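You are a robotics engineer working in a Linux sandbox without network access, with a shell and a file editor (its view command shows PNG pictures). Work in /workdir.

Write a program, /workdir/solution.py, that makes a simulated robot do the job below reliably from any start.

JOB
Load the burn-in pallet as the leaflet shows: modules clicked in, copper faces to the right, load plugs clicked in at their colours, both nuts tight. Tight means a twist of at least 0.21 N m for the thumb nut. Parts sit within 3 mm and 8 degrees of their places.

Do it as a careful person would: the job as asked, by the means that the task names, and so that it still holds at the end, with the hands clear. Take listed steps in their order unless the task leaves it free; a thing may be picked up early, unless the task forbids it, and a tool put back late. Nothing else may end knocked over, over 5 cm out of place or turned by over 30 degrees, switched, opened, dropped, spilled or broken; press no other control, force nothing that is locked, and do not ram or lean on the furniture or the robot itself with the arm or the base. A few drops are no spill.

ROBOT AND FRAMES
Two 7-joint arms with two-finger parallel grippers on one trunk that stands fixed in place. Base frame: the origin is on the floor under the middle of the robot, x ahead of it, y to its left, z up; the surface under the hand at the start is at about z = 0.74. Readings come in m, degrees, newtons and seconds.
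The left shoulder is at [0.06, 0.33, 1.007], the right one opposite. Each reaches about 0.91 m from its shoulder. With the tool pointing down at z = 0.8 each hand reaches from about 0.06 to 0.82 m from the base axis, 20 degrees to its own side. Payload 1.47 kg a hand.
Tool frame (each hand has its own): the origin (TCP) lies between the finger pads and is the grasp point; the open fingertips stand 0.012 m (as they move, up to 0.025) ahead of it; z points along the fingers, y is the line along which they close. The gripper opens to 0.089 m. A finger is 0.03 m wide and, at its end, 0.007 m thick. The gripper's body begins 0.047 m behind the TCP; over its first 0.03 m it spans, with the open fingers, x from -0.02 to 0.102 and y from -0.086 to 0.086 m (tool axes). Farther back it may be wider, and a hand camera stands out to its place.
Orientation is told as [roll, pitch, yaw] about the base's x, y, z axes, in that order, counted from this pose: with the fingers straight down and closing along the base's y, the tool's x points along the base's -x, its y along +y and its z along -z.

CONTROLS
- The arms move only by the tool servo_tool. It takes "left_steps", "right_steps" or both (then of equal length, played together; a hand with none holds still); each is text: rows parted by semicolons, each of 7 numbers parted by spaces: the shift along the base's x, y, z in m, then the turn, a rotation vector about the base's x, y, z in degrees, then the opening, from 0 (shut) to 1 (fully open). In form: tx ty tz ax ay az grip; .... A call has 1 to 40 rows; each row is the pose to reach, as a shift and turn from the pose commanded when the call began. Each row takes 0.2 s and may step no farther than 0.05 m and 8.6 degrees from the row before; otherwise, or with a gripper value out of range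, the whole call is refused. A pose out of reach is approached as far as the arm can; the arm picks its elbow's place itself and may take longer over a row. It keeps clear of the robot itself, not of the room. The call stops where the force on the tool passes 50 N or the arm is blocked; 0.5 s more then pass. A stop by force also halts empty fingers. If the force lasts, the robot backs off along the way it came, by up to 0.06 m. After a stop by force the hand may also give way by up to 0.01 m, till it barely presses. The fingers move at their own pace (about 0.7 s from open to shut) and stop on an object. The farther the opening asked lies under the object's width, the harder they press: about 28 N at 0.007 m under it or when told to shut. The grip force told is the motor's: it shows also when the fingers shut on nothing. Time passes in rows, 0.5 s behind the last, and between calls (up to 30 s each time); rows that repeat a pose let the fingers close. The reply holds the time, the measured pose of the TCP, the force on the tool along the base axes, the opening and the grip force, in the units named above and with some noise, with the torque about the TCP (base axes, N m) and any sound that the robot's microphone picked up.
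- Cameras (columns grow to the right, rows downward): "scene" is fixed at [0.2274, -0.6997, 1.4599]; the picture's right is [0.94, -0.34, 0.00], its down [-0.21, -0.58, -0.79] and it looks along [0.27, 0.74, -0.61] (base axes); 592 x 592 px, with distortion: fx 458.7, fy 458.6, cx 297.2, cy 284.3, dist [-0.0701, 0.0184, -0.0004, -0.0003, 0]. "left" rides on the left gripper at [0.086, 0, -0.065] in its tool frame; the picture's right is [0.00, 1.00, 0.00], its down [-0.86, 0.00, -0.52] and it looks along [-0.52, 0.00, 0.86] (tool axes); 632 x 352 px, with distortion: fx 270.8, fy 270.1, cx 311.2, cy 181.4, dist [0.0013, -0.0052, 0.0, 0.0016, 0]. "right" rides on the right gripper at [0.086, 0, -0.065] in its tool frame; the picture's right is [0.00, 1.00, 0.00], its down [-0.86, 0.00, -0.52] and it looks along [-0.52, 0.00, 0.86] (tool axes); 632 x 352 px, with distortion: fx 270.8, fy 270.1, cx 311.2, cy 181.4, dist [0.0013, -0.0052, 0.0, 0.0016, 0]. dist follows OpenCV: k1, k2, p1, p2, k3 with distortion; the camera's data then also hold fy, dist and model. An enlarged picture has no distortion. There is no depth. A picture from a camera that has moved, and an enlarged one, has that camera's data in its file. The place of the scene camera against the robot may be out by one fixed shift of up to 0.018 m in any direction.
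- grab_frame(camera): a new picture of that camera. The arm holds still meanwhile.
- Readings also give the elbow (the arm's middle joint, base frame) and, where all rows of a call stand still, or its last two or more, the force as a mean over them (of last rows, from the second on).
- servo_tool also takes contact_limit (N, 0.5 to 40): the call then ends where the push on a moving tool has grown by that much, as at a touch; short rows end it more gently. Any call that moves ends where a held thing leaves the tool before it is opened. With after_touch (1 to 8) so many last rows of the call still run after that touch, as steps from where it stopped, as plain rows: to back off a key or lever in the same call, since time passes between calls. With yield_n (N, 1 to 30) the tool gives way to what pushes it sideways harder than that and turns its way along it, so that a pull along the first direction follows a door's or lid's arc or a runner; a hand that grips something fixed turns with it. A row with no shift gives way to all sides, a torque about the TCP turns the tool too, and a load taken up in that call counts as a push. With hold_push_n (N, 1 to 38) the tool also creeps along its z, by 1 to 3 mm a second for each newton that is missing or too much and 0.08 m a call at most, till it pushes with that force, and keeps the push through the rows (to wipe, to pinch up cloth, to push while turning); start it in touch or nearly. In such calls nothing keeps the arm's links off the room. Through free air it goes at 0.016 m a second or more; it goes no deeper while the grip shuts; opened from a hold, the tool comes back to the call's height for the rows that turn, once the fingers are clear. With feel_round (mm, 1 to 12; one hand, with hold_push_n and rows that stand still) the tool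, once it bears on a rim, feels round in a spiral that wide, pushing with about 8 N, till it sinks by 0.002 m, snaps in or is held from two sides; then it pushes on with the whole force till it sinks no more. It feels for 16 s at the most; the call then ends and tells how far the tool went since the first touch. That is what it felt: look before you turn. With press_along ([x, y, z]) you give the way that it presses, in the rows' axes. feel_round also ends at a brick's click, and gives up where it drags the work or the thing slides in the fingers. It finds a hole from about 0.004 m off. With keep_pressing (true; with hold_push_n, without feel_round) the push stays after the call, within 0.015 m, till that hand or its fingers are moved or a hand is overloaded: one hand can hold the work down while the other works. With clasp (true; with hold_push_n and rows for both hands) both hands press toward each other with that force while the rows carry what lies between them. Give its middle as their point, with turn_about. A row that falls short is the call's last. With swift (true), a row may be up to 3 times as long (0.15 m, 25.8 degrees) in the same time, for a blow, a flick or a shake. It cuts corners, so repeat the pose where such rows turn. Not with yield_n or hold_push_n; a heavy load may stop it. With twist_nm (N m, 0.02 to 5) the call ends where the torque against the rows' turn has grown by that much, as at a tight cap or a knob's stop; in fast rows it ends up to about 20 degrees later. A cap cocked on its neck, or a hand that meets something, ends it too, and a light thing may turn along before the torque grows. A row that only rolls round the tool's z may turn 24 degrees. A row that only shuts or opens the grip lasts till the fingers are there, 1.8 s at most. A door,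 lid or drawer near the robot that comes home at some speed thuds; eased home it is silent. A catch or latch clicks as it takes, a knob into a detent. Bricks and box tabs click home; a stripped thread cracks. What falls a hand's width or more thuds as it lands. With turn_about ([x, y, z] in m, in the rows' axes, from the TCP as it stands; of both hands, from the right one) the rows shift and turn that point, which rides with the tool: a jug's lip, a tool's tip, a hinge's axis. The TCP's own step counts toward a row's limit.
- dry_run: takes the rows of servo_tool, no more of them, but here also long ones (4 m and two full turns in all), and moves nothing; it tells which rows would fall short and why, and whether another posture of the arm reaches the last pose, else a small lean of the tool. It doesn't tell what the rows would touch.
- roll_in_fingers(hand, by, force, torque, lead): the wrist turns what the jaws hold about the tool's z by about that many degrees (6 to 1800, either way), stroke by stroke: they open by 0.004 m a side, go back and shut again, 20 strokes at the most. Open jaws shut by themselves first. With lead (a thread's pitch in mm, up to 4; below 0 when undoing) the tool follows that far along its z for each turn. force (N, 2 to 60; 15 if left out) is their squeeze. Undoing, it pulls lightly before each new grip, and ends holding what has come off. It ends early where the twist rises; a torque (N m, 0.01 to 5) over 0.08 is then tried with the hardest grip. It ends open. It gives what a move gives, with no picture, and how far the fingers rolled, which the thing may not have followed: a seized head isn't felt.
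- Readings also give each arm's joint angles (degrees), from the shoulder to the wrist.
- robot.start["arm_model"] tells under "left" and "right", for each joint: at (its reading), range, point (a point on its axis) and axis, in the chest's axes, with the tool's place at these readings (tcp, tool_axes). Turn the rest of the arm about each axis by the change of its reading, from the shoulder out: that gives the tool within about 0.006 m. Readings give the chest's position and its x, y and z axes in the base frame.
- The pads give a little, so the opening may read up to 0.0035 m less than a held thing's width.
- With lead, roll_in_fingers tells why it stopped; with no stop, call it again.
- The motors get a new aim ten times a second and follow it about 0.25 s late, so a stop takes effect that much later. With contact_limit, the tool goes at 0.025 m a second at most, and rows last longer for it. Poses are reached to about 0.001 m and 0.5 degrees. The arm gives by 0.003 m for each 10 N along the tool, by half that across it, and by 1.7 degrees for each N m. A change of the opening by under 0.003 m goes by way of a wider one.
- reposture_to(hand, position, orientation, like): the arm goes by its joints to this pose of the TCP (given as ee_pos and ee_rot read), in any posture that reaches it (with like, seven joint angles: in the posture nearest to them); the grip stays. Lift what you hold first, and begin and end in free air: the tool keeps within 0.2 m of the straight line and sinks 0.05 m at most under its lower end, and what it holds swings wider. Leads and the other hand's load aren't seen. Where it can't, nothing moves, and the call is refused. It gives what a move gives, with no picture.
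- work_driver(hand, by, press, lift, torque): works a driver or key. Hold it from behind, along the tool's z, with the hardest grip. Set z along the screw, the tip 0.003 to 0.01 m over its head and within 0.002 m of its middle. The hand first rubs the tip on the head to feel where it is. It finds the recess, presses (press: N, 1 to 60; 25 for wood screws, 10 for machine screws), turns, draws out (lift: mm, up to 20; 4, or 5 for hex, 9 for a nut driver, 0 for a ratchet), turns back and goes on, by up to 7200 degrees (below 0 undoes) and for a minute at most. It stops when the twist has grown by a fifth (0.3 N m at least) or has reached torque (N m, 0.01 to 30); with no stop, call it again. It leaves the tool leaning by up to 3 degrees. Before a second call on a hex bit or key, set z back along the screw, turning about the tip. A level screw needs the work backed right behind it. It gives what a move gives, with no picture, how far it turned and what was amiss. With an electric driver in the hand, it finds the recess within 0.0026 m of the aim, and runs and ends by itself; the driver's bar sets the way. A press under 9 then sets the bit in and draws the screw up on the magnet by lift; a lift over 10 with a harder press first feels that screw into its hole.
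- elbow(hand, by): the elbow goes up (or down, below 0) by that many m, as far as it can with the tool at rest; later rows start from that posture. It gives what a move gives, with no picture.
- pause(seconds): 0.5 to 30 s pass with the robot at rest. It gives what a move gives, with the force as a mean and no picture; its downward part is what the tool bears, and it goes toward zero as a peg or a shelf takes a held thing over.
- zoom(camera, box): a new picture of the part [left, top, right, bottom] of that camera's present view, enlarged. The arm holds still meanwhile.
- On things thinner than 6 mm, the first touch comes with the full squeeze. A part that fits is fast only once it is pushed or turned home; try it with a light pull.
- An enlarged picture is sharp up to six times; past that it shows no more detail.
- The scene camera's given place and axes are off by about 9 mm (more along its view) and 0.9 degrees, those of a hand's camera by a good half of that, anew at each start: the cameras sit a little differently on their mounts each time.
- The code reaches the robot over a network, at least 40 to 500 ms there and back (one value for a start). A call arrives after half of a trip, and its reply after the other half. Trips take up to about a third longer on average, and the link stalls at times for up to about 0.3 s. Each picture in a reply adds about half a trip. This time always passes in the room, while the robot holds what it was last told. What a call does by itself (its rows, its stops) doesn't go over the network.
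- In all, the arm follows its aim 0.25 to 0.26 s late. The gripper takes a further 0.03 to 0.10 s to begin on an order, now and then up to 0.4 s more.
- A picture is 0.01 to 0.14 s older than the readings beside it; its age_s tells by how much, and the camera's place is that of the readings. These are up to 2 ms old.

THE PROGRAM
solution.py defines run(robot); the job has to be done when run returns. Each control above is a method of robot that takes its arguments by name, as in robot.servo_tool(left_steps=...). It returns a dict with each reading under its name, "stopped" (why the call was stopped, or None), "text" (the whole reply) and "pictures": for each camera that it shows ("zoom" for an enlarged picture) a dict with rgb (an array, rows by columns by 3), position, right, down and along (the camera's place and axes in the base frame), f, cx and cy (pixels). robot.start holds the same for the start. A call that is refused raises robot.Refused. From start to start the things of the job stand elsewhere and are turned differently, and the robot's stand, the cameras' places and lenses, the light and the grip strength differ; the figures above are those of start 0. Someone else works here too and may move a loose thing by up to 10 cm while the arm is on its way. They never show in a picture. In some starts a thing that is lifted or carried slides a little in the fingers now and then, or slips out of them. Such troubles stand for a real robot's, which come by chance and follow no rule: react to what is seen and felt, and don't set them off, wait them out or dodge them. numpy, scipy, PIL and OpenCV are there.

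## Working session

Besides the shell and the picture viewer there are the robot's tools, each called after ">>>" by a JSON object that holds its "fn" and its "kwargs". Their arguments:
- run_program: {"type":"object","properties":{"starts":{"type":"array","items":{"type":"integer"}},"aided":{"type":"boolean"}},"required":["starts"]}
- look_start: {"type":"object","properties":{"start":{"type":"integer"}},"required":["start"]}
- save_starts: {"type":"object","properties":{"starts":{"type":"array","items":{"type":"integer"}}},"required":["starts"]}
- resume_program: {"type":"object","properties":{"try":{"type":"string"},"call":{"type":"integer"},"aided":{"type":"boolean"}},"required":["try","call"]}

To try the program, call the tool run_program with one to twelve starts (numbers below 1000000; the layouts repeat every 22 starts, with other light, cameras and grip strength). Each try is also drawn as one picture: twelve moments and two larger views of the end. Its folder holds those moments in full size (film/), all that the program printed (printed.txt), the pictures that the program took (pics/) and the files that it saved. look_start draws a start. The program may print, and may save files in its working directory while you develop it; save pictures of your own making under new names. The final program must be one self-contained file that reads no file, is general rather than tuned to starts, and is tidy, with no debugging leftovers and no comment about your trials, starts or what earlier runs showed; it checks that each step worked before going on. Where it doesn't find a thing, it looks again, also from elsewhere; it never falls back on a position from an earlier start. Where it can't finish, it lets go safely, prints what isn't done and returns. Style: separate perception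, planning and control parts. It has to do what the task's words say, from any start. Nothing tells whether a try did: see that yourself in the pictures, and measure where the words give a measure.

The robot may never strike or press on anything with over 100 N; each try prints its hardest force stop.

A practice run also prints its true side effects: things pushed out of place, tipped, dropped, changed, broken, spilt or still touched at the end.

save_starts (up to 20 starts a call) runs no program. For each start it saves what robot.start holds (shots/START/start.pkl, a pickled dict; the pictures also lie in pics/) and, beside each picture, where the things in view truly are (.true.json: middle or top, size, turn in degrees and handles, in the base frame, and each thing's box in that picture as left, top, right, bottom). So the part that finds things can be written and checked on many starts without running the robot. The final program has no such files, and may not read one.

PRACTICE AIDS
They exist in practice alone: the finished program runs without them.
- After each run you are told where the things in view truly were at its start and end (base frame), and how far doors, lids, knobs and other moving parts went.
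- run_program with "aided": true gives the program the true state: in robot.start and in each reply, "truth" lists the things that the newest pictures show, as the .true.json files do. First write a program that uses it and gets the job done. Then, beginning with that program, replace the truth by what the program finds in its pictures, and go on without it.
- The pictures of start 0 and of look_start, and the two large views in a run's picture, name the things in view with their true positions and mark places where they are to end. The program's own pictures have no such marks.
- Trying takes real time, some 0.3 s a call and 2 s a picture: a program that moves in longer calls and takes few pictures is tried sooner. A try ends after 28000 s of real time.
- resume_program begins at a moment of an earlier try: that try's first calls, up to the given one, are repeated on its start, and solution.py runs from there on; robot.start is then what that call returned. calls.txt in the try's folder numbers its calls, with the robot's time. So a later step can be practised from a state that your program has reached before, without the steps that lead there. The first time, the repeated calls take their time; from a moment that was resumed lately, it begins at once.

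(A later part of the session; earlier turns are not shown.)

```bash
cd /workdir && ls -la . src dev data | head -120 && wc -l src/*
```

```text
.:
total 40
drwxr-xr-x  9 agent agent 4096 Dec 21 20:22 .
drwxr-xr-x 22 root  root  4096 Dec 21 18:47 ..
drwxr-xr-x  2 agent agent 4096 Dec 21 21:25 data
drwxr-xr-x  3 agent agent 4096 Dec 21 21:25 dev
drwxr-xr-x  2 agent agent 4096 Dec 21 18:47 pics
drwxr-xr-x 36 agent agent 4096 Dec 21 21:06 runs
drwxr-xr-x 22 agent agent 4096 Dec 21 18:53 shots
-rw-r--r--  1 agent agent 1481 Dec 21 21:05 solution.py
drwxr-xr-x  2 agent agent 4096 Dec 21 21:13 src
drwxr-xr-x  3 agent agent 4096 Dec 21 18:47 start0

data:
total 324100
drwxr-xr-x 2 agent agent     4096 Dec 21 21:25 .
drwxr-xr-x 9 agent agent     4096 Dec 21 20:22 ..
-rw-r--r-- 1 agent agent  3244211 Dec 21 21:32 bench0.pkl
-rw-r--r-- 1 agent agent  3244211 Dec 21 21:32 bench1.pkl
-rw-r--r-- 1 agent agent  3244208 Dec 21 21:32 bench10.pkl
-rw-r--r-- 1 agent agent  3244220 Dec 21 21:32 bench11.pkl
-rw-r--r-- 1 agent agent  3244208 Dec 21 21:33 bench12.pkl
-rw-r--r-- 1 agent agent  3244045 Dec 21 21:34 bench13.pkl
-rw-r--r-- 1 agent agent  3244211 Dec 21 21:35 bench14.pkl
-rw-r--r-- 1 agent agent  3244211 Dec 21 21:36 bench15.pkl
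-rw-r--r-- 1 agent agent  3244220 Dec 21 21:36 bench16.pkl
-rw-r--r-- 1 agent agent  3244220 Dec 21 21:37 bench17.pkl
-rw-r--r-- 1 agent agent  3244054 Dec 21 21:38 bench18.pkl
-rw-r--r-- 1 agent agent  3244208 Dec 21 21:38 bench19.pkl
-rw-r--r-- 1 agent agent  3244220 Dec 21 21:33 bench2.pkl
-rw-r--r-- 1 agent agent  3244208 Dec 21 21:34 bench3.pkl
-rw-r--r-- 1 agent agent  3243876 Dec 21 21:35 bench4.pkl
-rw-r--r-- 1 agent agent  3244220 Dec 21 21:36 bench5.pkl
-rw-r--r-- 1 agent agent  3244211 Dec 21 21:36 bench6.pkl
-rw-r--r-- 1 agent agent  3244208 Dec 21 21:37 bench7.pkl
-rw-r--r-- 1 agent agent  3244208 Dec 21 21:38 bench8.pkl
-rw-r--r-- 1 agent agent  3244211 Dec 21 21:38 bench9.pkl
-rw-r--r-- 1 agent agent    13253 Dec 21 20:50 cal.pkl
-rw-r--r-- 1 agent agent 13338331 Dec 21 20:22 shots0.pkl
-rw-r--r-- 1 agent agent 13338331 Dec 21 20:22 shots1.pkl
-rw-r--r-- 1 agent agent 13338331 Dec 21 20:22 shots10.pkl
-rw-r--r-- 1 agent agent 13338331 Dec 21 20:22 shots11.pkl
-rw-r--r-- 1 agent agent 13338331 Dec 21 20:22 shots12.pkl
-rw-r--r-- 1 agent agent 13338331 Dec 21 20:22 shots13.pkl
-rw-r--r-- 1 agent agent 13338331 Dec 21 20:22 shots14.pkl
-rw-r--r-- 1 agent agent 13338331 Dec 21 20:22 shots15.pkl
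-rw-r--r-- 1 agent agent 13338331 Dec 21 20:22 shots16.pkl
-rw-r--r-- 1 agent agent 13338331 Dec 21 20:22 shots17.pkl
-rw-r--r-- 1 agent agent 13338331 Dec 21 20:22 shots18.pkl
-rw-r--r-- 1 agent agent 13338331 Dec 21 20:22 shots19.pkl
-rw-r--r-- 1 agent agent 13338331 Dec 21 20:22 shots2.pkl
-rw-r--r-- 1 agent agent 13338331 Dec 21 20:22 shots3.pkl
-rw-r--r-- 1 agent agent 13338331 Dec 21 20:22 shots4.pkl
-rw-r--r-- 1 agent agent 13338331 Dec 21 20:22 shots5.pkl
-rw-r--r-- 1 agent agent 13338331 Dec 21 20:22 shots6.pkl
-rw-r--r-- 1 agent agent 13338331 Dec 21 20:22 shots7.pkl
-rw-r--r-- 1 agent agent 13338331 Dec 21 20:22 shots8.pkl
-rw-r--r-- 1 agent agent 13338331 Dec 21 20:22 shots9.pkl
-rw-r--r-- 1 agent agent     2060 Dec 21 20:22 truth0.pkl
-rw-r--r-- 1 agent agent     2060 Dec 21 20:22 truth1.pkl
-rw-r--r-- 1 agent agent     2060 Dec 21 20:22 truth10.pkl
-rw-r--r-- 1 agent agent     2060 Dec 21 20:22 truth11.pkl
-rw-r--r-- 1 agent agent     2060 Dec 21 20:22 truth12.pkl
-rw-r--r-- 1 agent agent     2060 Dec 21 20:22 truth13.pkl
-rw-r--r-- 1 agent agent     2060 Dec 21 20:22 truth14.pkl
-rw-r--r-- 1 agent agent     2060 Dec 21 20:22 truth15.pkl
-rw-r--r-- 1 agent agent     2060 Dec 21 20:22 truth16.pkl
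-rw-r--r-- 1 agent agent     2060 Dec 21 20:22 truth17.pkl
-rw-r--r-- 1 agent agent     2060 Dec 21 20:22 truth18.pkl
-rw-r--r-- 1 agent agent     2060 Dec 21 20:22 truth19.pkl
-rw-r--r-- 1 agent agent     2060 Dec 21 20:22 truth2.pkl
-rw-r--r-- 1 agent agent     2060 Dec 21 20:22 truth3.pkl
-rw-r--r-- 1 agent agent     2060 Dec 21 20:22 truth4.pkl
-rw-r--r-- 1 agent agent     2060 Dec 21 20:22 truth5.pkl
-rw-r--r-- 1 agent agent     2060 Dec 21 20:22 truth6.pkl
-rw-r--r-- 1 agent agent     2060 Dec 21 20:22 truth7.pkl
-rw-r--r-- 1 agent agent     2060 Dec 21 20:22 truth8.pkl
-rw-r--r-- 1 agent agent     2060 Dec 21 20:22 truth9.pkl

dev:
total 116
drwxr-xr-x 3 agent agent 4096 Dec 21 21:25 .
drwxr-xr-x 9 agent agent 4096 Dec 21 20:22 ..
drwxr-xr-x 2 agent agent 4096 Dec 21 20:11 __pycache__
-rw-r--r-- 1 agent agent 4708 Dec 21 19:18 ba.py
-rw-r--r-- 1 agent agent 1765 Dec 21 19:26 cal22.py
-rw-r--r-- 1 agent agent 1891 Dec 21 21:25 d.py
-rw-r--r-- 1 agent agent  957 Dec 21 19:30 fit_leaf.py
-rw-r--r-- 1 agent agent 2952 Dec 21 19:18 fit_pallet.py
-rw-r--r-- 1 agent agent 3886 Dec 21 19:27 fit_parts.py
-rw-r--r-- 1 agent agent 1251 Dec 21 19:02 kintest.py
-rw-r--r-- 1 agent agent  357 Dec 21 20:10 load.py
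-rw-r--r-- 1 agent agent  309 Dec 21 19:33 m22.pkl
-rw-r--r-- 1 agent agent 1318 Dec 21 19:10 o1.py
-rw-r--r-- 1 agent agent  775 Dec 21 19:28 o2.py
-rw-r--r-- 1 agent agent 4621 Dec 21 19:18 shapes_dev.py
-rw-r--r-- 1 agent agent  781 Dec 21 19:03 sheet.py
-rw-r--r-- 1 agent agent  290 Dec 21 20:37 sheet2.py
-rw-r--r-- 1 agent agent 1948 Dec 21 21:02 survey_run.py
-rw-r--r-- 1 agent agent  963 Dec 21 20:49 t1.py
-rw-r--r-- 1 agent agent 2037 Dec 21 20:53 t2.py
-rw-r--r-- 1 agent agent  949 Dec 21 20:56 t3.py
-rw-r--r-- 1 agent agent  641 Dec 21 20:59 t4.py
-rw-r--r-- 1 agent agent 1691 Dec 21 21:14 t5.py
-rw-r--r-- 1 agent agent  539 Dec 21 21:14 t6.py
-rw-r--r-- 1 agent agent  818 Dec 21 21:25 t7.py
-rw-r--r-- 1 agent agent 6406 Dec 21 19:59 xlib.py

src:
total 88
drwxr-xr-x 2 agent agent 4096 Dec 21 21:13 .
drwxr-xr-x 9 agent agent 4096 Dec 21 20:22 ..
-rw-r--r-- 1 agent agent  681 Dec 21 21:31 00_header.py
-rw-r--r-- 1 agent agent 3767 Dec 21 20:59 10_geometry.py
-rw-r--r-- 1 agent agent 5312 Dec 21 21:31 20_shapes.py
-rw-r--r-- 1 agent agent 6431 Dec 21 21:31 21_things.py
-rw-r--r-- 1 agent agent 3504 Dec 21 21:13 22_kinds.py
-rw-r--r-- 1 agent agent 5222 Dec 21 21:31 30_views.py
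-rw-r--r-- 1 agent agent 6743 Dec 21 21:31 32_fit.py
-rw-r--r-- 1 agent agent 9785 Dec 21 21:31 34_detect.py
   17 src/00_header.py
  108 src/10_geometry.py
   94 src/20_shapes.py
  142 src/21_things.py
   81 src/22_kinds.py
  121 src/30_views.py
  125 src/32_fit.py
  183 src/34_detect.py
  136 src/36_bench.py
  101 src/40_kinematics.py
  116 src/50_arm.py
 1224 total
```

```bash
cd /workdir && cat src/00_header* src/10_geometry* src/20_shapes*
```

```text
"""Load the burn-in pallet as its leaflet shows.

The hand cameras survey the bench and are calibrated on the pallet. Every part is then found by
its edges, carried with a grasp that is checked for reach and clearance, measured again in the
fingers, and put in its place: modules, heat sinks, load plugs, sleeves, locking bar, thumb nuts.

The file has five parts: geometry, models, perception, planning, control.
"""
import itertools
from dataclasses import dataclass, field
from functools import cached_property, lru_cache

import cv2
import numpy as np
from scipy import fft, ndimage
from scipy.optimize import linear_sum_assignment
from scipy.spatial.transform import Rotation
# =============================================================================
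# Geometry
# =============================================================================

X_AXIS, Y_AXIS, Z_AXIS = np.eye(3)
MM = 1e-3


def unit(v):
    v = np.asarray(v, float)
    return v / np.maximum(np.linalg.norm(v, axis=-1, keepdims=True), 1e-12)


def dot(a, b):
    return np.einsum("...i,...i->...", a, b)


def ring(count):
    """Level unit vectors all the way round."""
    angles = 2 * np.pi * np.arange(count) / count
    return np.column_stack([np.cos(angles), np.sin(angles), np.zeros(count)])


def corners_of(low, high):
    return np.array(list(itertools.product(*zip(low, high))), float)


def turn(axis, degrees):
    """Rotation matrix about an axis."""
    return Rotation.from_rotvec(unit(axis) * np.radians(degrees)).as_matrix()


def rotation_vector(matrix):
    return Rotation.from_matrix(matrix).as_rotvec(degrees=True)


def wrap(degrees):
    return (degrees + 180.0) % 360.0 - 180.0


class Pose:
    """A rigid transform: rotation R, then shift p."""

    def __init__(self, p=(0.0, 0.0, 0.0), R=None):
        self.p = np.array(p, float)
        self.R = np.eye(3) if R is None else np.array(R, float)

    def __mul__(self, other):
        return Pose(self.R @ other.p + self.p, self.R @ other.R)

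    def __call__(self, points):
        return np.asarray(points, float) @ self.R.T + self.p

    def inverse(self):
        return Pose(-self.R.T @ self.p, self.R.T)

    def shifted(self, shift):
        return Pose(self.p + shift, self.R)

    def raised(self, height):
        return self.shifted(height * Z_AXIS)

    def turned(self, rotation, about=None):
        """This pose after a rotation in the parent frame about a point (its own origin by default)."""
        about = self.p if about is None else about
        return Pose(about + rotation @ (self.p - about), rotation @ self.R)

    def nudged(self, twist):
        """This pose after a small shift and turn (radians) about its origin, in the parent frame."""
        return self.turned(Rotation.from_rotvec(twist[3:]).as_matrix()).shifted(twist[:3])

    def toward(self, other, share):
        """The pose that lies a share of the way to another."""
        twist = np.hstack([other.p - self.p, np.radians(rotation_vector(other.R @ self.R.T))])
        return self.nudged(share * twist)

    def gap(self, other):
        """Distance and angle in degrees to another pose."""
        return np.linalg.norm(self.p - other.p), np.linalg.norm(rotation_vector(other.R @ self.R.T))

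    @property
    def yaw(self):
        return np.degrees(np.arctan2(self.R[1, 0], self.R[0, 0]))


def flat_pose(x, y, z, yaw=0.0):
    return Pose((x, y, z), turn(Z_AXIS, yaw))


def evenly_spaced(path, shift, degrees):
    """Poses along a path, after its first, no farther apart than a shift and a turn; corners are kept."""
    poses = []
    for a, b in zip(path, path[1:]):
        distance, angle = a.gap(b)
        count = max(1, int(np.ceil(max(distance / shift, angle / degrees))))
        poses += [a.toward(b, (k + 1) / count) for k in range(count)]
    return poses


def hidden_by_boxes(points, eye, boxes):
    """Which points are hidden from the eye by axis-aligned boxes (an array of low and high corners)."""
    enter, leave = np.zeros((len(boxes), len(points))), np.ones((len(boxes), len(points)))
    for k in range(3 if len(boxes) else 0):
        ray = eye[k] - points[:, k]
        slope = 1.0 / np.where(np.abs(ray) < 1e-9, 1e-9, ray)
        a, b = (boxes[:, 0, k, None] - points[:, k]) * slope, (boxes[:, 1, k, None] - points[:, k]) * slope
        enter, leave = np.maximum(enter, np.minimum(a, b)), np.minimum(leave, np.maximum(a, b))
    return (enter < leave).any(axis=0)
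# =============================================================================
# Models: how things look, and the room they take
# =============================================================================

BRIGHTER, DARKER = 1, -1


class Shape:
    """What a thing looks like: solid boxes, points along its edges, and spots of known colour.

    Sizes are given in mm and kept in m. Each edge point has a tangent, a direction across the
    edge, the normals of the two faces that meet there, a rounding radius, and a contrast: whether
    it gets brighter or darker across the edge, or 0 if that depends on the light. Faint edges help
    a fit where they show, and are not missed where they don't.
    """

    def __init__(self, spacing):
        self.spacing, self.creases = spacing, True
        self.edges, self.solids, self.spots, self.tones = [], [], [], []

    def _add(self, points, tangents, across, face_a, face_b, contrast, radius=0.0, faint=False):
        n = len(points)
        vectors = [np.broadcast_to(v, (n, 3)) for v in (np.asarray(points) * MM, tangents, across, face_a, face_b)]
        self.edges.append(np.hstack(vectors + [np.tile((contrast, radius * MM, faint), (n, 1))]))

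    def line(self, a, b, across, face_a, face_b=None, contrast=0, radius=0.0):
        a, b = np.array(a, float), np.array(b, float)
        n = max(1, round(np.linalg.norm(b - a) / self.spacing))
        points = a + np.outer((np.arange(n) + 0.5) / n, b - a)
        self._add(points, unit(b - a), across, face_a, face_a if face_b is None else face_b, contrast, radius)

    def rectangle(self, centre, half_x, half_y, contrast=0):
        """The outline of a patch that faces up."""
        u, v = half_x * X_AXIS, half_y * Y_AXIS
        for out, along in ((u, v), (-u, v), (v, u), (-v, u)):
            self.line(centre + out - along, centre + out + along, unit(out), Z_AXIS, contrast=contrast)

    def circle(self, centre, radius, face=Z_AXIS, contrast=0, rim=False, faint=False):
        """A level disc or hole, or with rim the edge of a cylinder's end."""
        out = ring(max(8, int(2 * np.pi * radius / self.spacing)))
        self._add(centre + radius * out, np.cross(face, out), out, face, out if rim else face, contrast, faint=faint)

    def rod(self, x, y, low, high, radius, contrast=0):
        """The two outlines of an upright cylinder's side."""
        for side in (1, -1):
            self.line((x, y, low), (x, y, high), np.zeros(3), np.zeros(3), contrast=contrast, radius=side * radius)

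    def solid(self, a, b):
        self.solids.append((np.minimum(a, b) * MM + 0.15 * MM, np.maximum(a, b) * MM - 0.15 * MM))

    def box(self, low, high, radius, creases=True):
        """A solid box with rounded edges; without creases they show only as outlines."""
        self.creases = creases
        self.solid(np.add(low, 0.6 * radius), np.subtract(high, 0.6 * radius))
        ends = np.array([np.add(low, radius), np.subtract(high, radius)], float)
        for (i, j), side_i, side_j in itertools.product(((0, 1), (1, 2), (2, 0)), (0, 1), (0, 1)):
            face_i, face_j = np.eye(3)[i] * (2 * side_i - 1), np.eye(3)[j] * (2 * side_j - 1)
            a, b = ends.copy()
            a[i] = b[i] = ends[side_i, i]
            a[j] = b[j] = ends[side_j, j]
            self.line(a, b, unit(face_i + face_j), face_i, face_j, radius=radius)

    def paint(self, tone, faces, points):
        points = np.array(list(points), float)
        self.spots.append(np.hstack([points * MM, np.broadcast_to(faces, points.shape)]))
        self.tones += [tone] * len(points)

    def finish(self):
        self.edges, self.spots = np.vstack(self.edges), np.vstack(self.spots or [np.zeros((0, 6))])
        self.solids, self.tones = np.array(self.solids), np.array(self.tones)
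        self.radius = np.linalg.norm(self.edges[:, :3], axis=1).max()
        return self

    def edges_from(self, eye):
        """The edge points that an eye (in the shape's frame) sees: points, tangents, across, contrast, faint."""
        points, tangents, across, face_a, face_b = np.split(self.edges[:, :15], 5, axis=1)
        contrast, radius, faint = self.edges[:, 15:].T
        sight = unit(eye - points)
        a, b = dot(sight, face_a), dot(sight, face_b)
        is_rod, is_crease = ~face_a.any(axis=1), (np.minimum(a, b) > 0) & (dot(face_a, face_b) < 0.5) & (contrast == 0)
        outline = unit(np.cross(tangents, sight))
        outline *= np.sign(np.where(is_rod, radius, dot(outline, across)))[:, None]
        across = np.where(((radius != 0) & ~is_crease)[:, None], outline, across)
        points = points + np.abs(radius)[:, None] * across
        keep = (is_rod | (np.maximum(a, b) > 0.15)) & (np.abs(dot(sight, tangents)) < 0.96)
        keep &= ~is_crease | (self.creases & (np.minimum(a, b) > 0.15))
        keep[keep] = ~hidden_by_boxes(points[keep], eye, self.solids)
        return points[keep], tangents[keep], across[keep], contrast[keep], (is_crease | (faint > 0))[keep]

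    def spots_from(self, eye):
        """The coloured spots that an eye sees well, and their tones."""
        points, faces = np.split(self.spots, 2, axis=1)
        keep = (dot(unit(eye - points), faces) > 0.25) & ~hidden_by_boxes(points, eye, self.solids)
        return points[keep], self.tones[keep]
```

```bash
cd /workdir && cat src/21_things* src/22_kinds*
```

```text
SIDES = (-1, 1)
COLOURS = ("blue", "red", "orange", "yellow", "white")
SLOT_X, STUD_X, ROW_Y, SOCKET_Y, LABEL_Y = (-104, -52, 0, 52, 104), (-150, 150), 25, -58, -76
BOARD_TOP, STUD_TOP, PIN_X = 14, 106, (-9.5, 9.5)
RACK_Y, RACK_TOP = (-76, -38, 0, 38, 76), 21
grid = itertools.product


def pallet_shape():
    shape = Shape(3.0)
    shape.solid((-170, -85, 0), (170, 85, BOARD_TOP))
    shape.rectangle((0, 0, BOARD_TOP), 168.8, 83.9)
    shape.paint("green", Z_AXIS, grid((-135, 135), (-60, -30, 0, 60), [BOARD_TOP]))
    for x, y in grid((-160, 160), (-75, 75)):
        shape.circle((x, y, 14.9), 2.8, contrast=DARKER)
    for x in STUD_X:
        shape.rod(x, ROW_Y, 24, 84, 3.85)
        shape.circle((x, ROW_Y, STUD_TOP), 3.0)
    for x in SLOT_X:
        shape.solid((x - 18, SOCKET_Y - 10, BOARD_TOP), (x + 18, SOCKET_Y + 10, 29.7))
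        shape.rectangle((x, SOCKET_Y, 29.7), 18.0, 10.0)
        shape.rectangle((x, LABEL_Y, BOARD_TOP), 18.15, 6.15)
        for pin in PIN_X:
            shape.circle((x + pin, SOCKET_Y, 29.7), 2.15, contrast=BRIGHTER)
        for side in SIDES:
            floor, end = x + side * 13.6, ROW_Y + side * 48.9
            shape.line((floor, ROW_Y - 20, 17.5), (floor, ROW_Y + 20, 17.5), side * X_AXIS, Z_AXIS, contrast=DARKER)
            shape.line((x - 12, end, 33.7), (x + 12, end, 33.7), side * Y_AXIS, Z_AXIS, contrast=DARKER)
            shape.solid((x - 13.9, end, BOARD_TOP), (x + 13.9, end - side * 3, 33.7))
            for out in SIDES:
                wall, start = x + out * 13.9, ROW_Y + side * 21
                shape.line((wall, start, 33.7), (wall, end, 33.7), out * X_AXIS, Z_AXIS, contrast=DARKER)
                shape.solid((wall, start, BOARD_TOP), (wall - out * 3, end, 33.7))
    return shape.finish()


def rack_shape():
    shape = Shape(3.0)
    shape.solid((-20, -92, 0), (20, 92, RACK_TOP))
    shape.rectangle((0, 0, RACK_TOP), 20, 92, DARKER)
    shape.paint("plug", Z_AXIS, grid((-17, 17), (-88, -57, -19, 19, 57, 88), [RACK_TOP]))
    for x, y in grid(PIN_X, RACK_Y):
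        shape.circle((x, y, RACK_TOP), 3.0, contrast=BRIGHTER, faint=True)
    return shape.finish()


def module_shape():
    shape = Shape(2.5)
    shape.box((-10, -45, 0), (10, 45, 42), radius=1.0, creases=False)
    shape.line((-7.6, -41, 42), (-7.6, 41, 42), -X_AXIS, Z_AXIS, contrast=DARKER)
    shape.line((7.6, -41, 42), (7.6, 30, 42), X_AXIS, Z_AXIS, contrast=DARKER)
    shape.line((-7.6, -41.2, 42), (7.6, -41.2, 42), -Y_AXIS, Z_AXIS, contrast=DARKER)
    shape.line((-7.6, 41.2, 42), (3, 41.2, 42), Y_AXIS, Z_AXIS, contrast=DARKER)
    shape.paint("white", Z_AXIS, grid((-5.5, 5.5), (-37, 6, 12), [42]))
    shape.paint("copper", X_AXIS, grid([10], (-30, -15, 0, 15), (14, 28)))
    shape.paint("black", -X_AXIS, grid([-10], (-34, -30, 30, 34), (14, 28)))
    for side in SIDES:
        shape.paint("black", side * Y_AXIS, grid([-2], [side * 45], (14, 28)))
    return shape.finish()


def sink_shape():
    shape = Shape(2.5)
    shape.solid((-13, -20, 34), (13, 20, 38))
    for side in SIDES:
        shape.solid((side * 10.8, -20, 0), (side * 13, 20, 38))
        shape.line((-10.8, side * 20.4, 34), (10.8, side * 20.4, 34), -Z_AXIS, side * Y_AXIS)
        for end in SIDES:
            x, y, inner, face = side * 19, end * 20.4, side * 10.8, end * Y_AXIS
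            shape.line((x, y, 0), (x, y, 54), side * X_AXIS, face, side * X_AXIS)
            shape.line((inner, y, 3), (inner, y, 34), -side * X_AXIS, face)
            shape.line((inner, y, 0), (x, y, 0), -Z_AXIS, face, -Z_AXIS)
        shape.line((side * 10.8, -20, 0), (side * 10.8, 20, 0), -side * X_AXIS, -Z_AXIS)
    for y in 6.5 * np.arange(-3, 4):
        shape.solid((-19, y - 0.9, 38), (19, y + 0.9, 54))
        for side in SIDES:
            x, flank = side * 19, y + side * 0.9
            shape.solid((side * 13, y - 0.9, 0), (x, y + 0.9, 38))
            shape.line((-19, flank, 54), (19, flank, 54), side * Y_AXIS, Z_AXIS, side * Y_AXIS, DARKER)
            shape.line((x, y - 0.9, 54), (x, y + 0.9, 54), side * X_AXIS, Z_AXIS)
    return shape.finish()


def plug_shape():
    shape = Shape(2.0)
    shape.box((-16, -8, 0), (16, 8, 28), radius=1.5)
    shape.paint("plug", Z_AXIS, grid((-10, -3, 3, 10), (-3, 3), [28]))
    for side in SIDES:
        shape.paint("plug", side * Y_AXIS, grid((-11, -4, 4, 11), [side * 8], (4, 9)))
        shape.paint("plug", side * X_AXIS, grid([side * 16], [0], (8, 20)))
    for x in PIN_X:
        shape.rod(x, 0, -12, 0, 1.8)
        shape.line((x - 0.5, 0, -14), (x + 0.5, 0, -14), -Z_AXIS, Y_AXIS, -Y_AXIS)
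    return shape.finish()


def sleeve_shape():
    shape = Shape(2.0)
    shape.rod(0, 0, 1, 65, 11.0, BRIGHTER)
    for x, y in ((4.2, 10.1), (7.7, 7.7), (10.1, 4.2)):
        shape.solid((-x, -y, 0), (x, y, 66))
    for z, face in ((0, -Z_AXIS), (66, Z_AXIS)):
        shape.circle((0, 0, z), 11.0, face, rim=True)
        shape.circle((0, 0, z), 4.8, face, BRIGHTER, faint=True)
        shape.paint("black", face, ring(8) * 8 + (0, 0, z))
    for z in (12, 33, 54):
        shape.paint("black", ring(8), ring(8) * 11 + (0, 0, z))
    return shape.finish()


def nut_shape():
    shape = Shape(2.0)
    shape.rod(0, 0, 7, 17, 15.0)
    shape.solid((-10, -10, 0), (10, 10, 18))
    shape.circle((0, 0, 18), 14.6, rim=True)
    shape.circle((0, 0, 18), 4.4, contrast=BRIGHTER)
    shape.paint("grey", Z_AXIS, ring(8) * 9.5 + (0, 0, 18))
    return shape.finish()


def bar_shape():
    shape = Shape(4.0)
    shape.box((-165, -14, 0), (165, 14, 12), radius=0.5)
    for z, face in ((0, -Z_AXIS), (12, Z_AXIS)):
        shape.paint("blue", face, grid(np.linspace(-135, 135, 10), [0], [z]))
        for x in STUD_X:
            shape.circle((x, 0, z), 4.5, face)
    return shape.finish()


def fingertip(width):
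    """How far the fingertips stand ahead of the TCP at an opening."""
    return 0.012 + np.sqrt(0.055 ** 2 - (width / 2 - 0.009) ** 2) - 0.04204


def finger_boxes(width):
    """Pads, ribs, pivots and links of both fingers in the tool frame."""
    pieces = [(15.5, 0, 7, -39, 0), (8, 7, 13.5, -40, -9), (14, 5, 19, -52, -38),
              (7, 12, 30, -60, -45), (7, 24, 42, -68, -52), (7, 36, 57, -77, -60)]
    boxes = np.array([((-x, inner, back), (x, outer, front)) for x, inner, outer, back, front in pieces]) * MM
    boxes += (0, width / 2, fingertip(width))
    return np.vstack([boxes, np.sort(boxes * (1, -1, 1), axis=1)])
HALF_TURN = turn(Z_AXIS, 180)
UPRIGHT, INVERTED = np.eye(3), turn(Y_AXIS, 180)
X_UP, X_DOWN, Y_UP, Y_DOWN = turn(Y_AXIS, -90), turn(Y_AXIS, 90), turn(X_AXIS, 90), turn(X_AXIS, -90)


@dataclass(eq=False)
class Kind:
    """A kind of thing: its looks, its box in mm, the ways it can lie (the usual one first), and the
    turns about its middle that leave it as it is."""
    name: str
    shape: Shape
    low: tuple
    high: tuple
    rests: tuple = (UPRIGHT,)
    twins: tuple = (UPRIGHT, HALF_TURN)
    is_round: bool = False

    @cached_property
    def corners(self):
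        if self.is_round:
            return np.vstack([ring(16) * self.high[0] + z * Z_AXIS for z in (self.low[2], self.high[2])]) * MM
        return corners_of(self.low, self.high) * MM

    @cached_property
    def middle(self):
        return self.corners.mean(axis=0)

    @cached_property
    def pieces(self):
        """The corners of convex pieces that together hold the thing."""
        if self is not PALLET:
            return [self.corners]
        studs = [np.vstack([ring(8) * 4 + (x, ROW_Y, z) for z in (0, STUD_TOP)]) * MM for x in STUD_X]
        floors = [corners_of((x - 14, ROW_Y - 49, 0), (x + 14, ROW_Y + 49, 18)) * MM for x in SLOT_X]
        return studs + floors + [corners_of(*box) for box in self.shape.solids]

    def resting(self, rest, x, y, floor, yaw):
        """Its pose when it lies on a floor with its middle over a point."""
        R = turn(Z_AXIS, yaw) @ rest
        return Pose((x, y, floor) - (R @ self.middle) * (1, 1, 0) - (self.corners @ R[2]).min() * Z_AXIS, R)

    def twin_poses(self, pose):
        """All the poses that look like this one."""
        spins = [turn(Z_AXIS, spin) for spin in range(0, 360, 15 if self.is_round else 360)]
        return [pose * Pose().turned(spin @ twin, self.middle) for twin in self.twins for spin in spins]


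PALLET = Kind("pallet", pallet_shape(), (-170, -85, 0), (170, 85, BOARD_TOP), twins=(UPRIGHT,))
RACK = Kind("rack", rack_shape(), (-20, -92, 0), (20, 92, RACK_TOP))
MODULE = Kind("power module", module_shape(), (-10, -45, 0), (10, 45, 42),
              (UPRIGHT, X_UP, X_DOWN, INVERTED, Y_UP, Y_DOWN), twins=(UPRIGHT,))
SINK = Kind("heat sink", sink_shape(), (-19, -20.4, 0), (19, 20.4, 54), (UPRIGHT, X_UP, Y_UP, INVERTED))
PLUG = Kind("load plug", plug_shape(), (-16, -8, -14), (16, 8, 28), (Y_UP, X_UP, INVERTED))
SLEEVE = Kind("sleeve", sleeve_shape(), (-11, -11, 0), (11, 11, 66), (UPRIGHT, X_UP), (UPRIGHT, INVERTED), True)
BAR = Kind("locking bar", bar_shape(), (-165, -14, 0), (165, 14, 12), (UPRIGHT, Y_UP))
NUT = Kind("thumb nut", nut_shape(), (-15, -15, 0), (15, 15, 18), (UPRIGHT,), (UPRIGHT,), True)
PARTS = {MODULE: 5, SINK: 5, PLUG: 5, SLEEVE: 2, BAR: 1, NUT: 2}


@dataclass(eq=False)
class Thing:
    """A thing on the bench. Its holder is the pallet or rack that it sits in."""
    kind: Kind
    pose: Pose
    colour: str = ""
    holder: "Thing" = None

    def __str__(self):
        return f"{self.colour} {self.kind.name}".strip()

    @property
    def middle(self):
        return self.pose(self.kind.middle)

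    def overlaps(self, other):
        for a, b in ((self, other), (other, self)):
            core = b.pose.inverse()(a.pose(a.kind.middle + np.linspace(0, 0.8, 5)[:, None, None]
                                           * (a.kind.corners - a.kind.middle))) / MM
            if ((core > b.kind.low) & (core < b.kind.high)).all(axis=-1).any():
                return True
        return False
```

```bash
cd /workdir && cat src/30_views* src/32_fit*
```

```text
# =============================================================================
# Perception: pictures
# =============================================================================

NOMINAL_CAMERA = Pose((0.08625, 0.0, -0.0641), [(0, -0.8558, -0.5173), (1, 0, 0), (0, -0.5173, 0.8558)])
BENCH_TINT = np.array([0.84, 1.0, 1.14])

# Ranges of hue (degrees), saturation, and brightness against the picture's median.
TONES = {
    "black": ((-20, 340), (0.0, 1.0), (0.0, 0.38)),
    "white": ((-20, 340), (0.0, 0.13), (0.8, 9.0)),
    "grey": ((-20, 340), (0.0, 0.17), (0.35, 9.0)),
    "bench": ((180, 235), (0.12, 0.42), (0.4, 9.0)),
    "copper": ((8, 40), (0.3, 1.0), (0.2, 0.95)),
    "green": ((115, 175), (0.35, 1.0), (0.25, 9.0)),
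    "blue": ((205, 240), (0.48, 1.0), (0.25, 9.0)),
    "red": ((-20, 10), (0.35, 1.0), (0.25, 9.0)),
    "orange": ((10, 35), (0.4, 1.0), (0.3, 9.0)),
    "yellow": ((35, 70), (0.4, 1.0), (0.3, 9.0)),
}


def has_tone(hsv, tone):
    if tone == "plug":
        return np.any([has_tone(hsv, colour) for colour in (*COLOURS, "grey")], axis=0)
    low, high = np.transpose(TONES[tone])
    return ((hsv >= low) & (hsv <= high)).all(axis=-1)


@dataclass
class Camera:
    """What has been learned about a hand's camera: its mount, its arm's offset, its colour cast."""
    mount: Pose = field(default_factory=Pose)
    shift: np.ndarray = field(default_factory=lambda: np.zeros(3))
    gains: np.ndarray = field(default_factory=lambda: np.ones(3))


class View:
    """One undistorted picture from a hand's camera."""

    def __init__(self, picture, camera, width):
        self.rgb, self.camera, self.width = picture["rgb"], camera, width
        self.f, self.centre = picture["f"], np.array([picture["cx"], picture["cy"]])
        self.size = np.array(self.rgb.shape[1::-1])
        u, _, v = np.linalg.svd(np.column_stack([picture[axis] for axis in ("right", "down", "along")]))
        self.told = Pose(picture["position"], u @ v)

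    @property
    def pose(self):
        return self.told.shifted(self.camera.shift) * self.camera.mount

    @property
    def tool(self):
        return self.told.shifted(self.camera.shift) * NOMINAL_CAMERA.inverse()

    @cached_property
    def level(self):
        return max(np.median(self.rgb[..., 1][self.clear]), 1.0)

    def project(self, points):
        """Pixels and depths of points."""
        local = self.pose.inverse()(points)
        depth = np.maximum(local[..., 2], 1e-3)
        return self.centre + self.f * local[..., :2] / depth[..., None], depth

    def lift(self, pixels, height):
        """The points at a height that pixels show."""
        rays = np.insert((pixels - self.centre) / self.f, 2, 1.0, axis=-1) @ self.pose.R.T
        return self.pose.p + rays * ((height - self.pose.p[2]) / np.minimum(rays[..., 2:], -0.05))

    def sees(self, points, covers=()):
        """Which points lie in the picture, hidden neither by the fingers nor by the covers (pose, boxes)."""
        pixels, _ = self.project(points)
        seen = ((pixels > 3) & (pixels < self.size - 4)).all(axis=1)
        for pose, boxes in ((self.tool, finger_boxes(self.width)), *covers):
            inverse = pose.inverse()
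            seen[seen] = ~hidden_by_boxes(inverse(points[seen]), inverse(self.pose.p), boxes)
        return seen

    def sample(self, image, pixels):
        return cv2.remap(image, np.float32(pixels), None, cv2.INTER_LINEAR, borderMode=cv2.BORDER_REPLICATE)

    def balanced(self, rgb):
        """Colours of this picture as hue, saturation and brightness, free of cast and exposure."""
        hsv = cv2.cvtColor(np.float32(rgb * self.camera.gains / self.level), cv2.COLOR_RGB2HSV)
        hsv[..., 0] = (hsv[..., 0] + 20) % 360 - 20
        return hsv

    @property
    def hsv(self):
        return self.balanced(cv2.GaussianBlur(self.rgb, None, 1.0))

    def colours_at(self, points):
        return self.balanced(self.sample(self.rgb, self.project(points)[0][None]))[0]

    @cached_property
    def clear(self):
        """A mask of the pixels that look down past the fingers."""
        across, down = ((np.arange(count) - centre) / self.f for count, centre in zip(self.size, self.centre))
        rise = self.pose.R[2]
        mask = np.uint8(rise[0] * across + rise[1] * down[:, None] + rise[2] < -0.2)
        for low, high in finger_boxes(self.width):
            pixels, _ = self.project(self.tool(corners_of(low - 0.002, high + 0.002)))
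            cv2.fillConvexPoly(mask, cv2.convexHull(np.int32(pixels)), 0)
        return mask > 0


def balance_white(views):
    """Learn a camera's colour cast from pictures that show mostly bench."""
    pixels = np.vstack([view.rgb[view.clear][::17] for view in views]) + 1.0
    tints = pixels / pixels[:, 1:2]
    tint = np.median(tints, axis=0)
    for _ in range(3):
        tint = np.median(tints[np.abs(tints - tint).max(axis=1) < 0.06], axis=0)
    views[0].camera.gains = BENCH_TINT / tint


def viewing_pose(target, distance, yaw, tilt):
    """The tool pose from which the camera faces a point."""
    camera = Pose(R=tool_rotation(yaw, tilt)) * NOMINAL_CAMERA
    return Pose(target - distance * camera.R[:, 2] - camera.p, tool_rotation(yaw, tilt))
# =============================================================================
# Perception: fitting shapes to edges
# =============================================================================

EDGE_STEP = 0.5
WEAK_EDGE = 3.0


def slack(shift, degrees, axes=np.eye(3)):
    """How far a pose may be off along and about three axes, as six twists."""
    return np.diag(np.hstack([shift, np.radians(degrees)])) @ np.kron(np.eye(2), axes.T)


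class EdgeScan:
    """The edges that a picture shows on short lines across the edges of a shape.

    Each row belongs to one visible point of the shape: where on its line edges peak (offsets, m) and
    how clearly (weights), and how the point moves along the line with a twist of shape or camera.
    """

    def __init__(self, shape, pose, view, reach, covers):
        camera = view.pose
        points, tangents, across, contrast, faint = shape.edges_from(pose.inverse()(camera.p))
        seen = view.sees(pose(points), covers)
        self.count = seen.sum()
        if not self.count:
            return
        points, self.faint = pose(points[seen]), faint[seen]
        normals = unit(np.cross(tangents[seen] @ pose.R.T, points - camera.p))
        normals *= np.where(dot(normals, across[seen] @ pose.R.T) < 0, -1.0, 1.0)[:, None]
        self.motion = np.hstack([normals, np.cross(points - pose.p, normals),
                                 -normals @ camera.R, -np.cross(points - camera.p, normals) @ camera.R])
        pixels, depth = view.project(points)
        in_picture = normals @ camera.R[:, :2]
        self.pixel = depth / view.f * np.linalg.norm(in_picture, axis=1)
        self.noise = np.hypot(0.6 * self.pixel, 0.4 * MM)
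        self.reach = np.maximum(reach, 1.6 * self.pixel)
        self._find_peaks(view, pixels, unit(in_picture), contrast[seen, None])

    def _find_peaks(self, view, pixels, normals, contrast):
        half = int(np.median(self.reach / self.pixel) / EDGE_STEP) + 6
        steps = EDGE_STEP * np.arange(-half, half + 1)
        lines, sideways = pixels[:, None] + steps[:, None] * normals[:, None], normals[:, None, ::-1] * (-1, 1)
        profile = sum(np.float32(view.sample(view.rgb, lines + k * sideways)) for k in (-1, 0, 1)) / 3
        slope = ndimage.gaussian_filter1d(profile, 0.8 / EDGE_STEP, axis=1, order=1) / EDGE_STEP
        strength = np.where(contrast != 0, np.maximum(contrast * slope.mean(axis=2), 0), np.sqrt(dot(slope, slope) / 3))
        before, here, after = strength[:, :-2], strength[:, 1:-1], strength[:, 2:]
        between = np.clip(0.5 * (before - after) / np.minimum(before - 2 * here + after, -1e-6), -1, 1)
        self.offsets = (steps[1:-1] + EDGE_STEP * between) * self.pixel[:, None]
        self.weights = ((here > before) & (here >= after)) * here ** 2 / (here ** 2 + WEAK_EDGE ** 2)

    def nearest(self, spread):
        """For each point the offset and weight of the clearest edge, allowing for its distance."""
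        merit = self.weights * np.exp(-0.5 * (self.offsets / spread[:, None]) ** 2)
        best = (np.arange(self.count), merit.argmax(axis=1))
        return self.offsets[best], self.weights[best], merit[best]

    def votes(self, twists):
        """How many points would lie on an edge after each twist of the shape."""
        spread = self.noise / self.pixel / EDGE_STEP
        field = ndimage.gaussian_filter1d(self.weights, np.median(spread), axis=1) * np.median(spread)
        steps = (self.motion[:, :6] / (self.pixel[:, None] * EDGE_STEP)) @ twists.T + field.shape[1] / 2
        return np.take_along_axis(field, np.clip(steps.astype(int), 0, field.shape[1] - 1), axis=1).sum(axis=0)


def scan_edges(shape, pose, views, reach, covers):
    return [scan for scan in (EdgeScan(shape, pose, view, reach, covers) for view in views) if scan.count]


def search_shape(shape, pose, views, freedom, covers=()):
    """Try every pose within a freedom of up to three ways, in steps of about 1 mm, and keep the best."""
    ways = freedom[freedom.any(axis=1)]
    travel = np.linalg.norm(ways[:, :3], axis=1) + np.linalg.norm(ways[:, 3:], axis=1) * shape.radius
    shares = np.array(list(grid(*(np.linspace(-1, 1, 2 * min(int(t / MM), 10) + 3) for t in travel))))
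    scans = scan_edges(shape, pose, views, np.linalg.norm(travel), covers)
    votes = sum(scan.votes(shares @ ways) for scan in scans) * (1 - 0.02 * dot(shares, shares))
    return pose.nudged(shares[np.argmax(votes)] @ ways) if scans else pose


def fit_shape(shape, pose, views, freedom, reaches=(2, 1.5, 1), covers=(), mount_freedom=None):
    """Move a shape until its edges lie on those of the pictures, looking less far (mm) at each pass.

    With a mount freedom, the mount of the views' camera is corrected as well.
    """
    twists = np.zeros((12, 12))
    twists[:6, :6], twists[6:, 6:] = freedom, 0 if mount_freedom is None else mount_freedom
    moved = np.zeros(12)
    for reach in np.array(reaches) * MM:
        scans = scan_edges(shape, pose, views, reach, covers)
        if not scans:
            break
        error, weight, _ = np.hstack([scan.nearest(0.7 * scan.reach) for scan in scans])
        noise, scale = np.hstack([(scan.noise, 0.3 * scan.reach) for scan in scans])
        jacobian, step = np.vstack([scan.motion for scan in scans]) @ twists.T, np.zeros(12)
        for _ in range(6):
            weighted = jacobian.T * (weight / noise ** 2 / (1 + ((error - jacobian @ step) / scale) ** 2))
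            step = np.linalg.solve(weighted @ jacobian + np.eye(12), weighted @ error - moved)
        moved += step
        pose = pose.nudged((step @ twists)[:6])
        if mount_freedom is not None:
            views[0].camera.mount = views[0].camera.mount * Pose().nudged((step @ twists)[6:])
    return pose


def edge_support(shape, pose, views, covers=()):
    """The share of a shape's visible edges that the pictures bear out."""
    hits = [scan.nearest(scan.noise)[2][~scan.faint] for scan in scan_edges(shape, pose, views, 1.0 * MM, covers)]
    return sum(map(np.sum, hits)) / max(sum(map(len, hits)), 20)


def tone_support(shape, pose, views, covers=()):
    """The share of a shape's visible spots that have their colour."""
    good, total = 1.0, 1.0
    for view in views:
        points, tones = shape.spots_from(pose.inverse()(view.pose.p))
        seen = view.sees(pose(points), covers)
        if seen.any():
            hsv, tones = view.colours_at(pose(points[seen])), tones[seen]
            good += sum(has_tone(hsv[tones == tone], tone).sum() for tone in set(tones))
            total += seen.sum()
    return good / total


def likeness(shape, pose, views, covers=()):
    return edge_support(shape, pose, views, covers) * tone_support(shape, pose, views, covers)
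```

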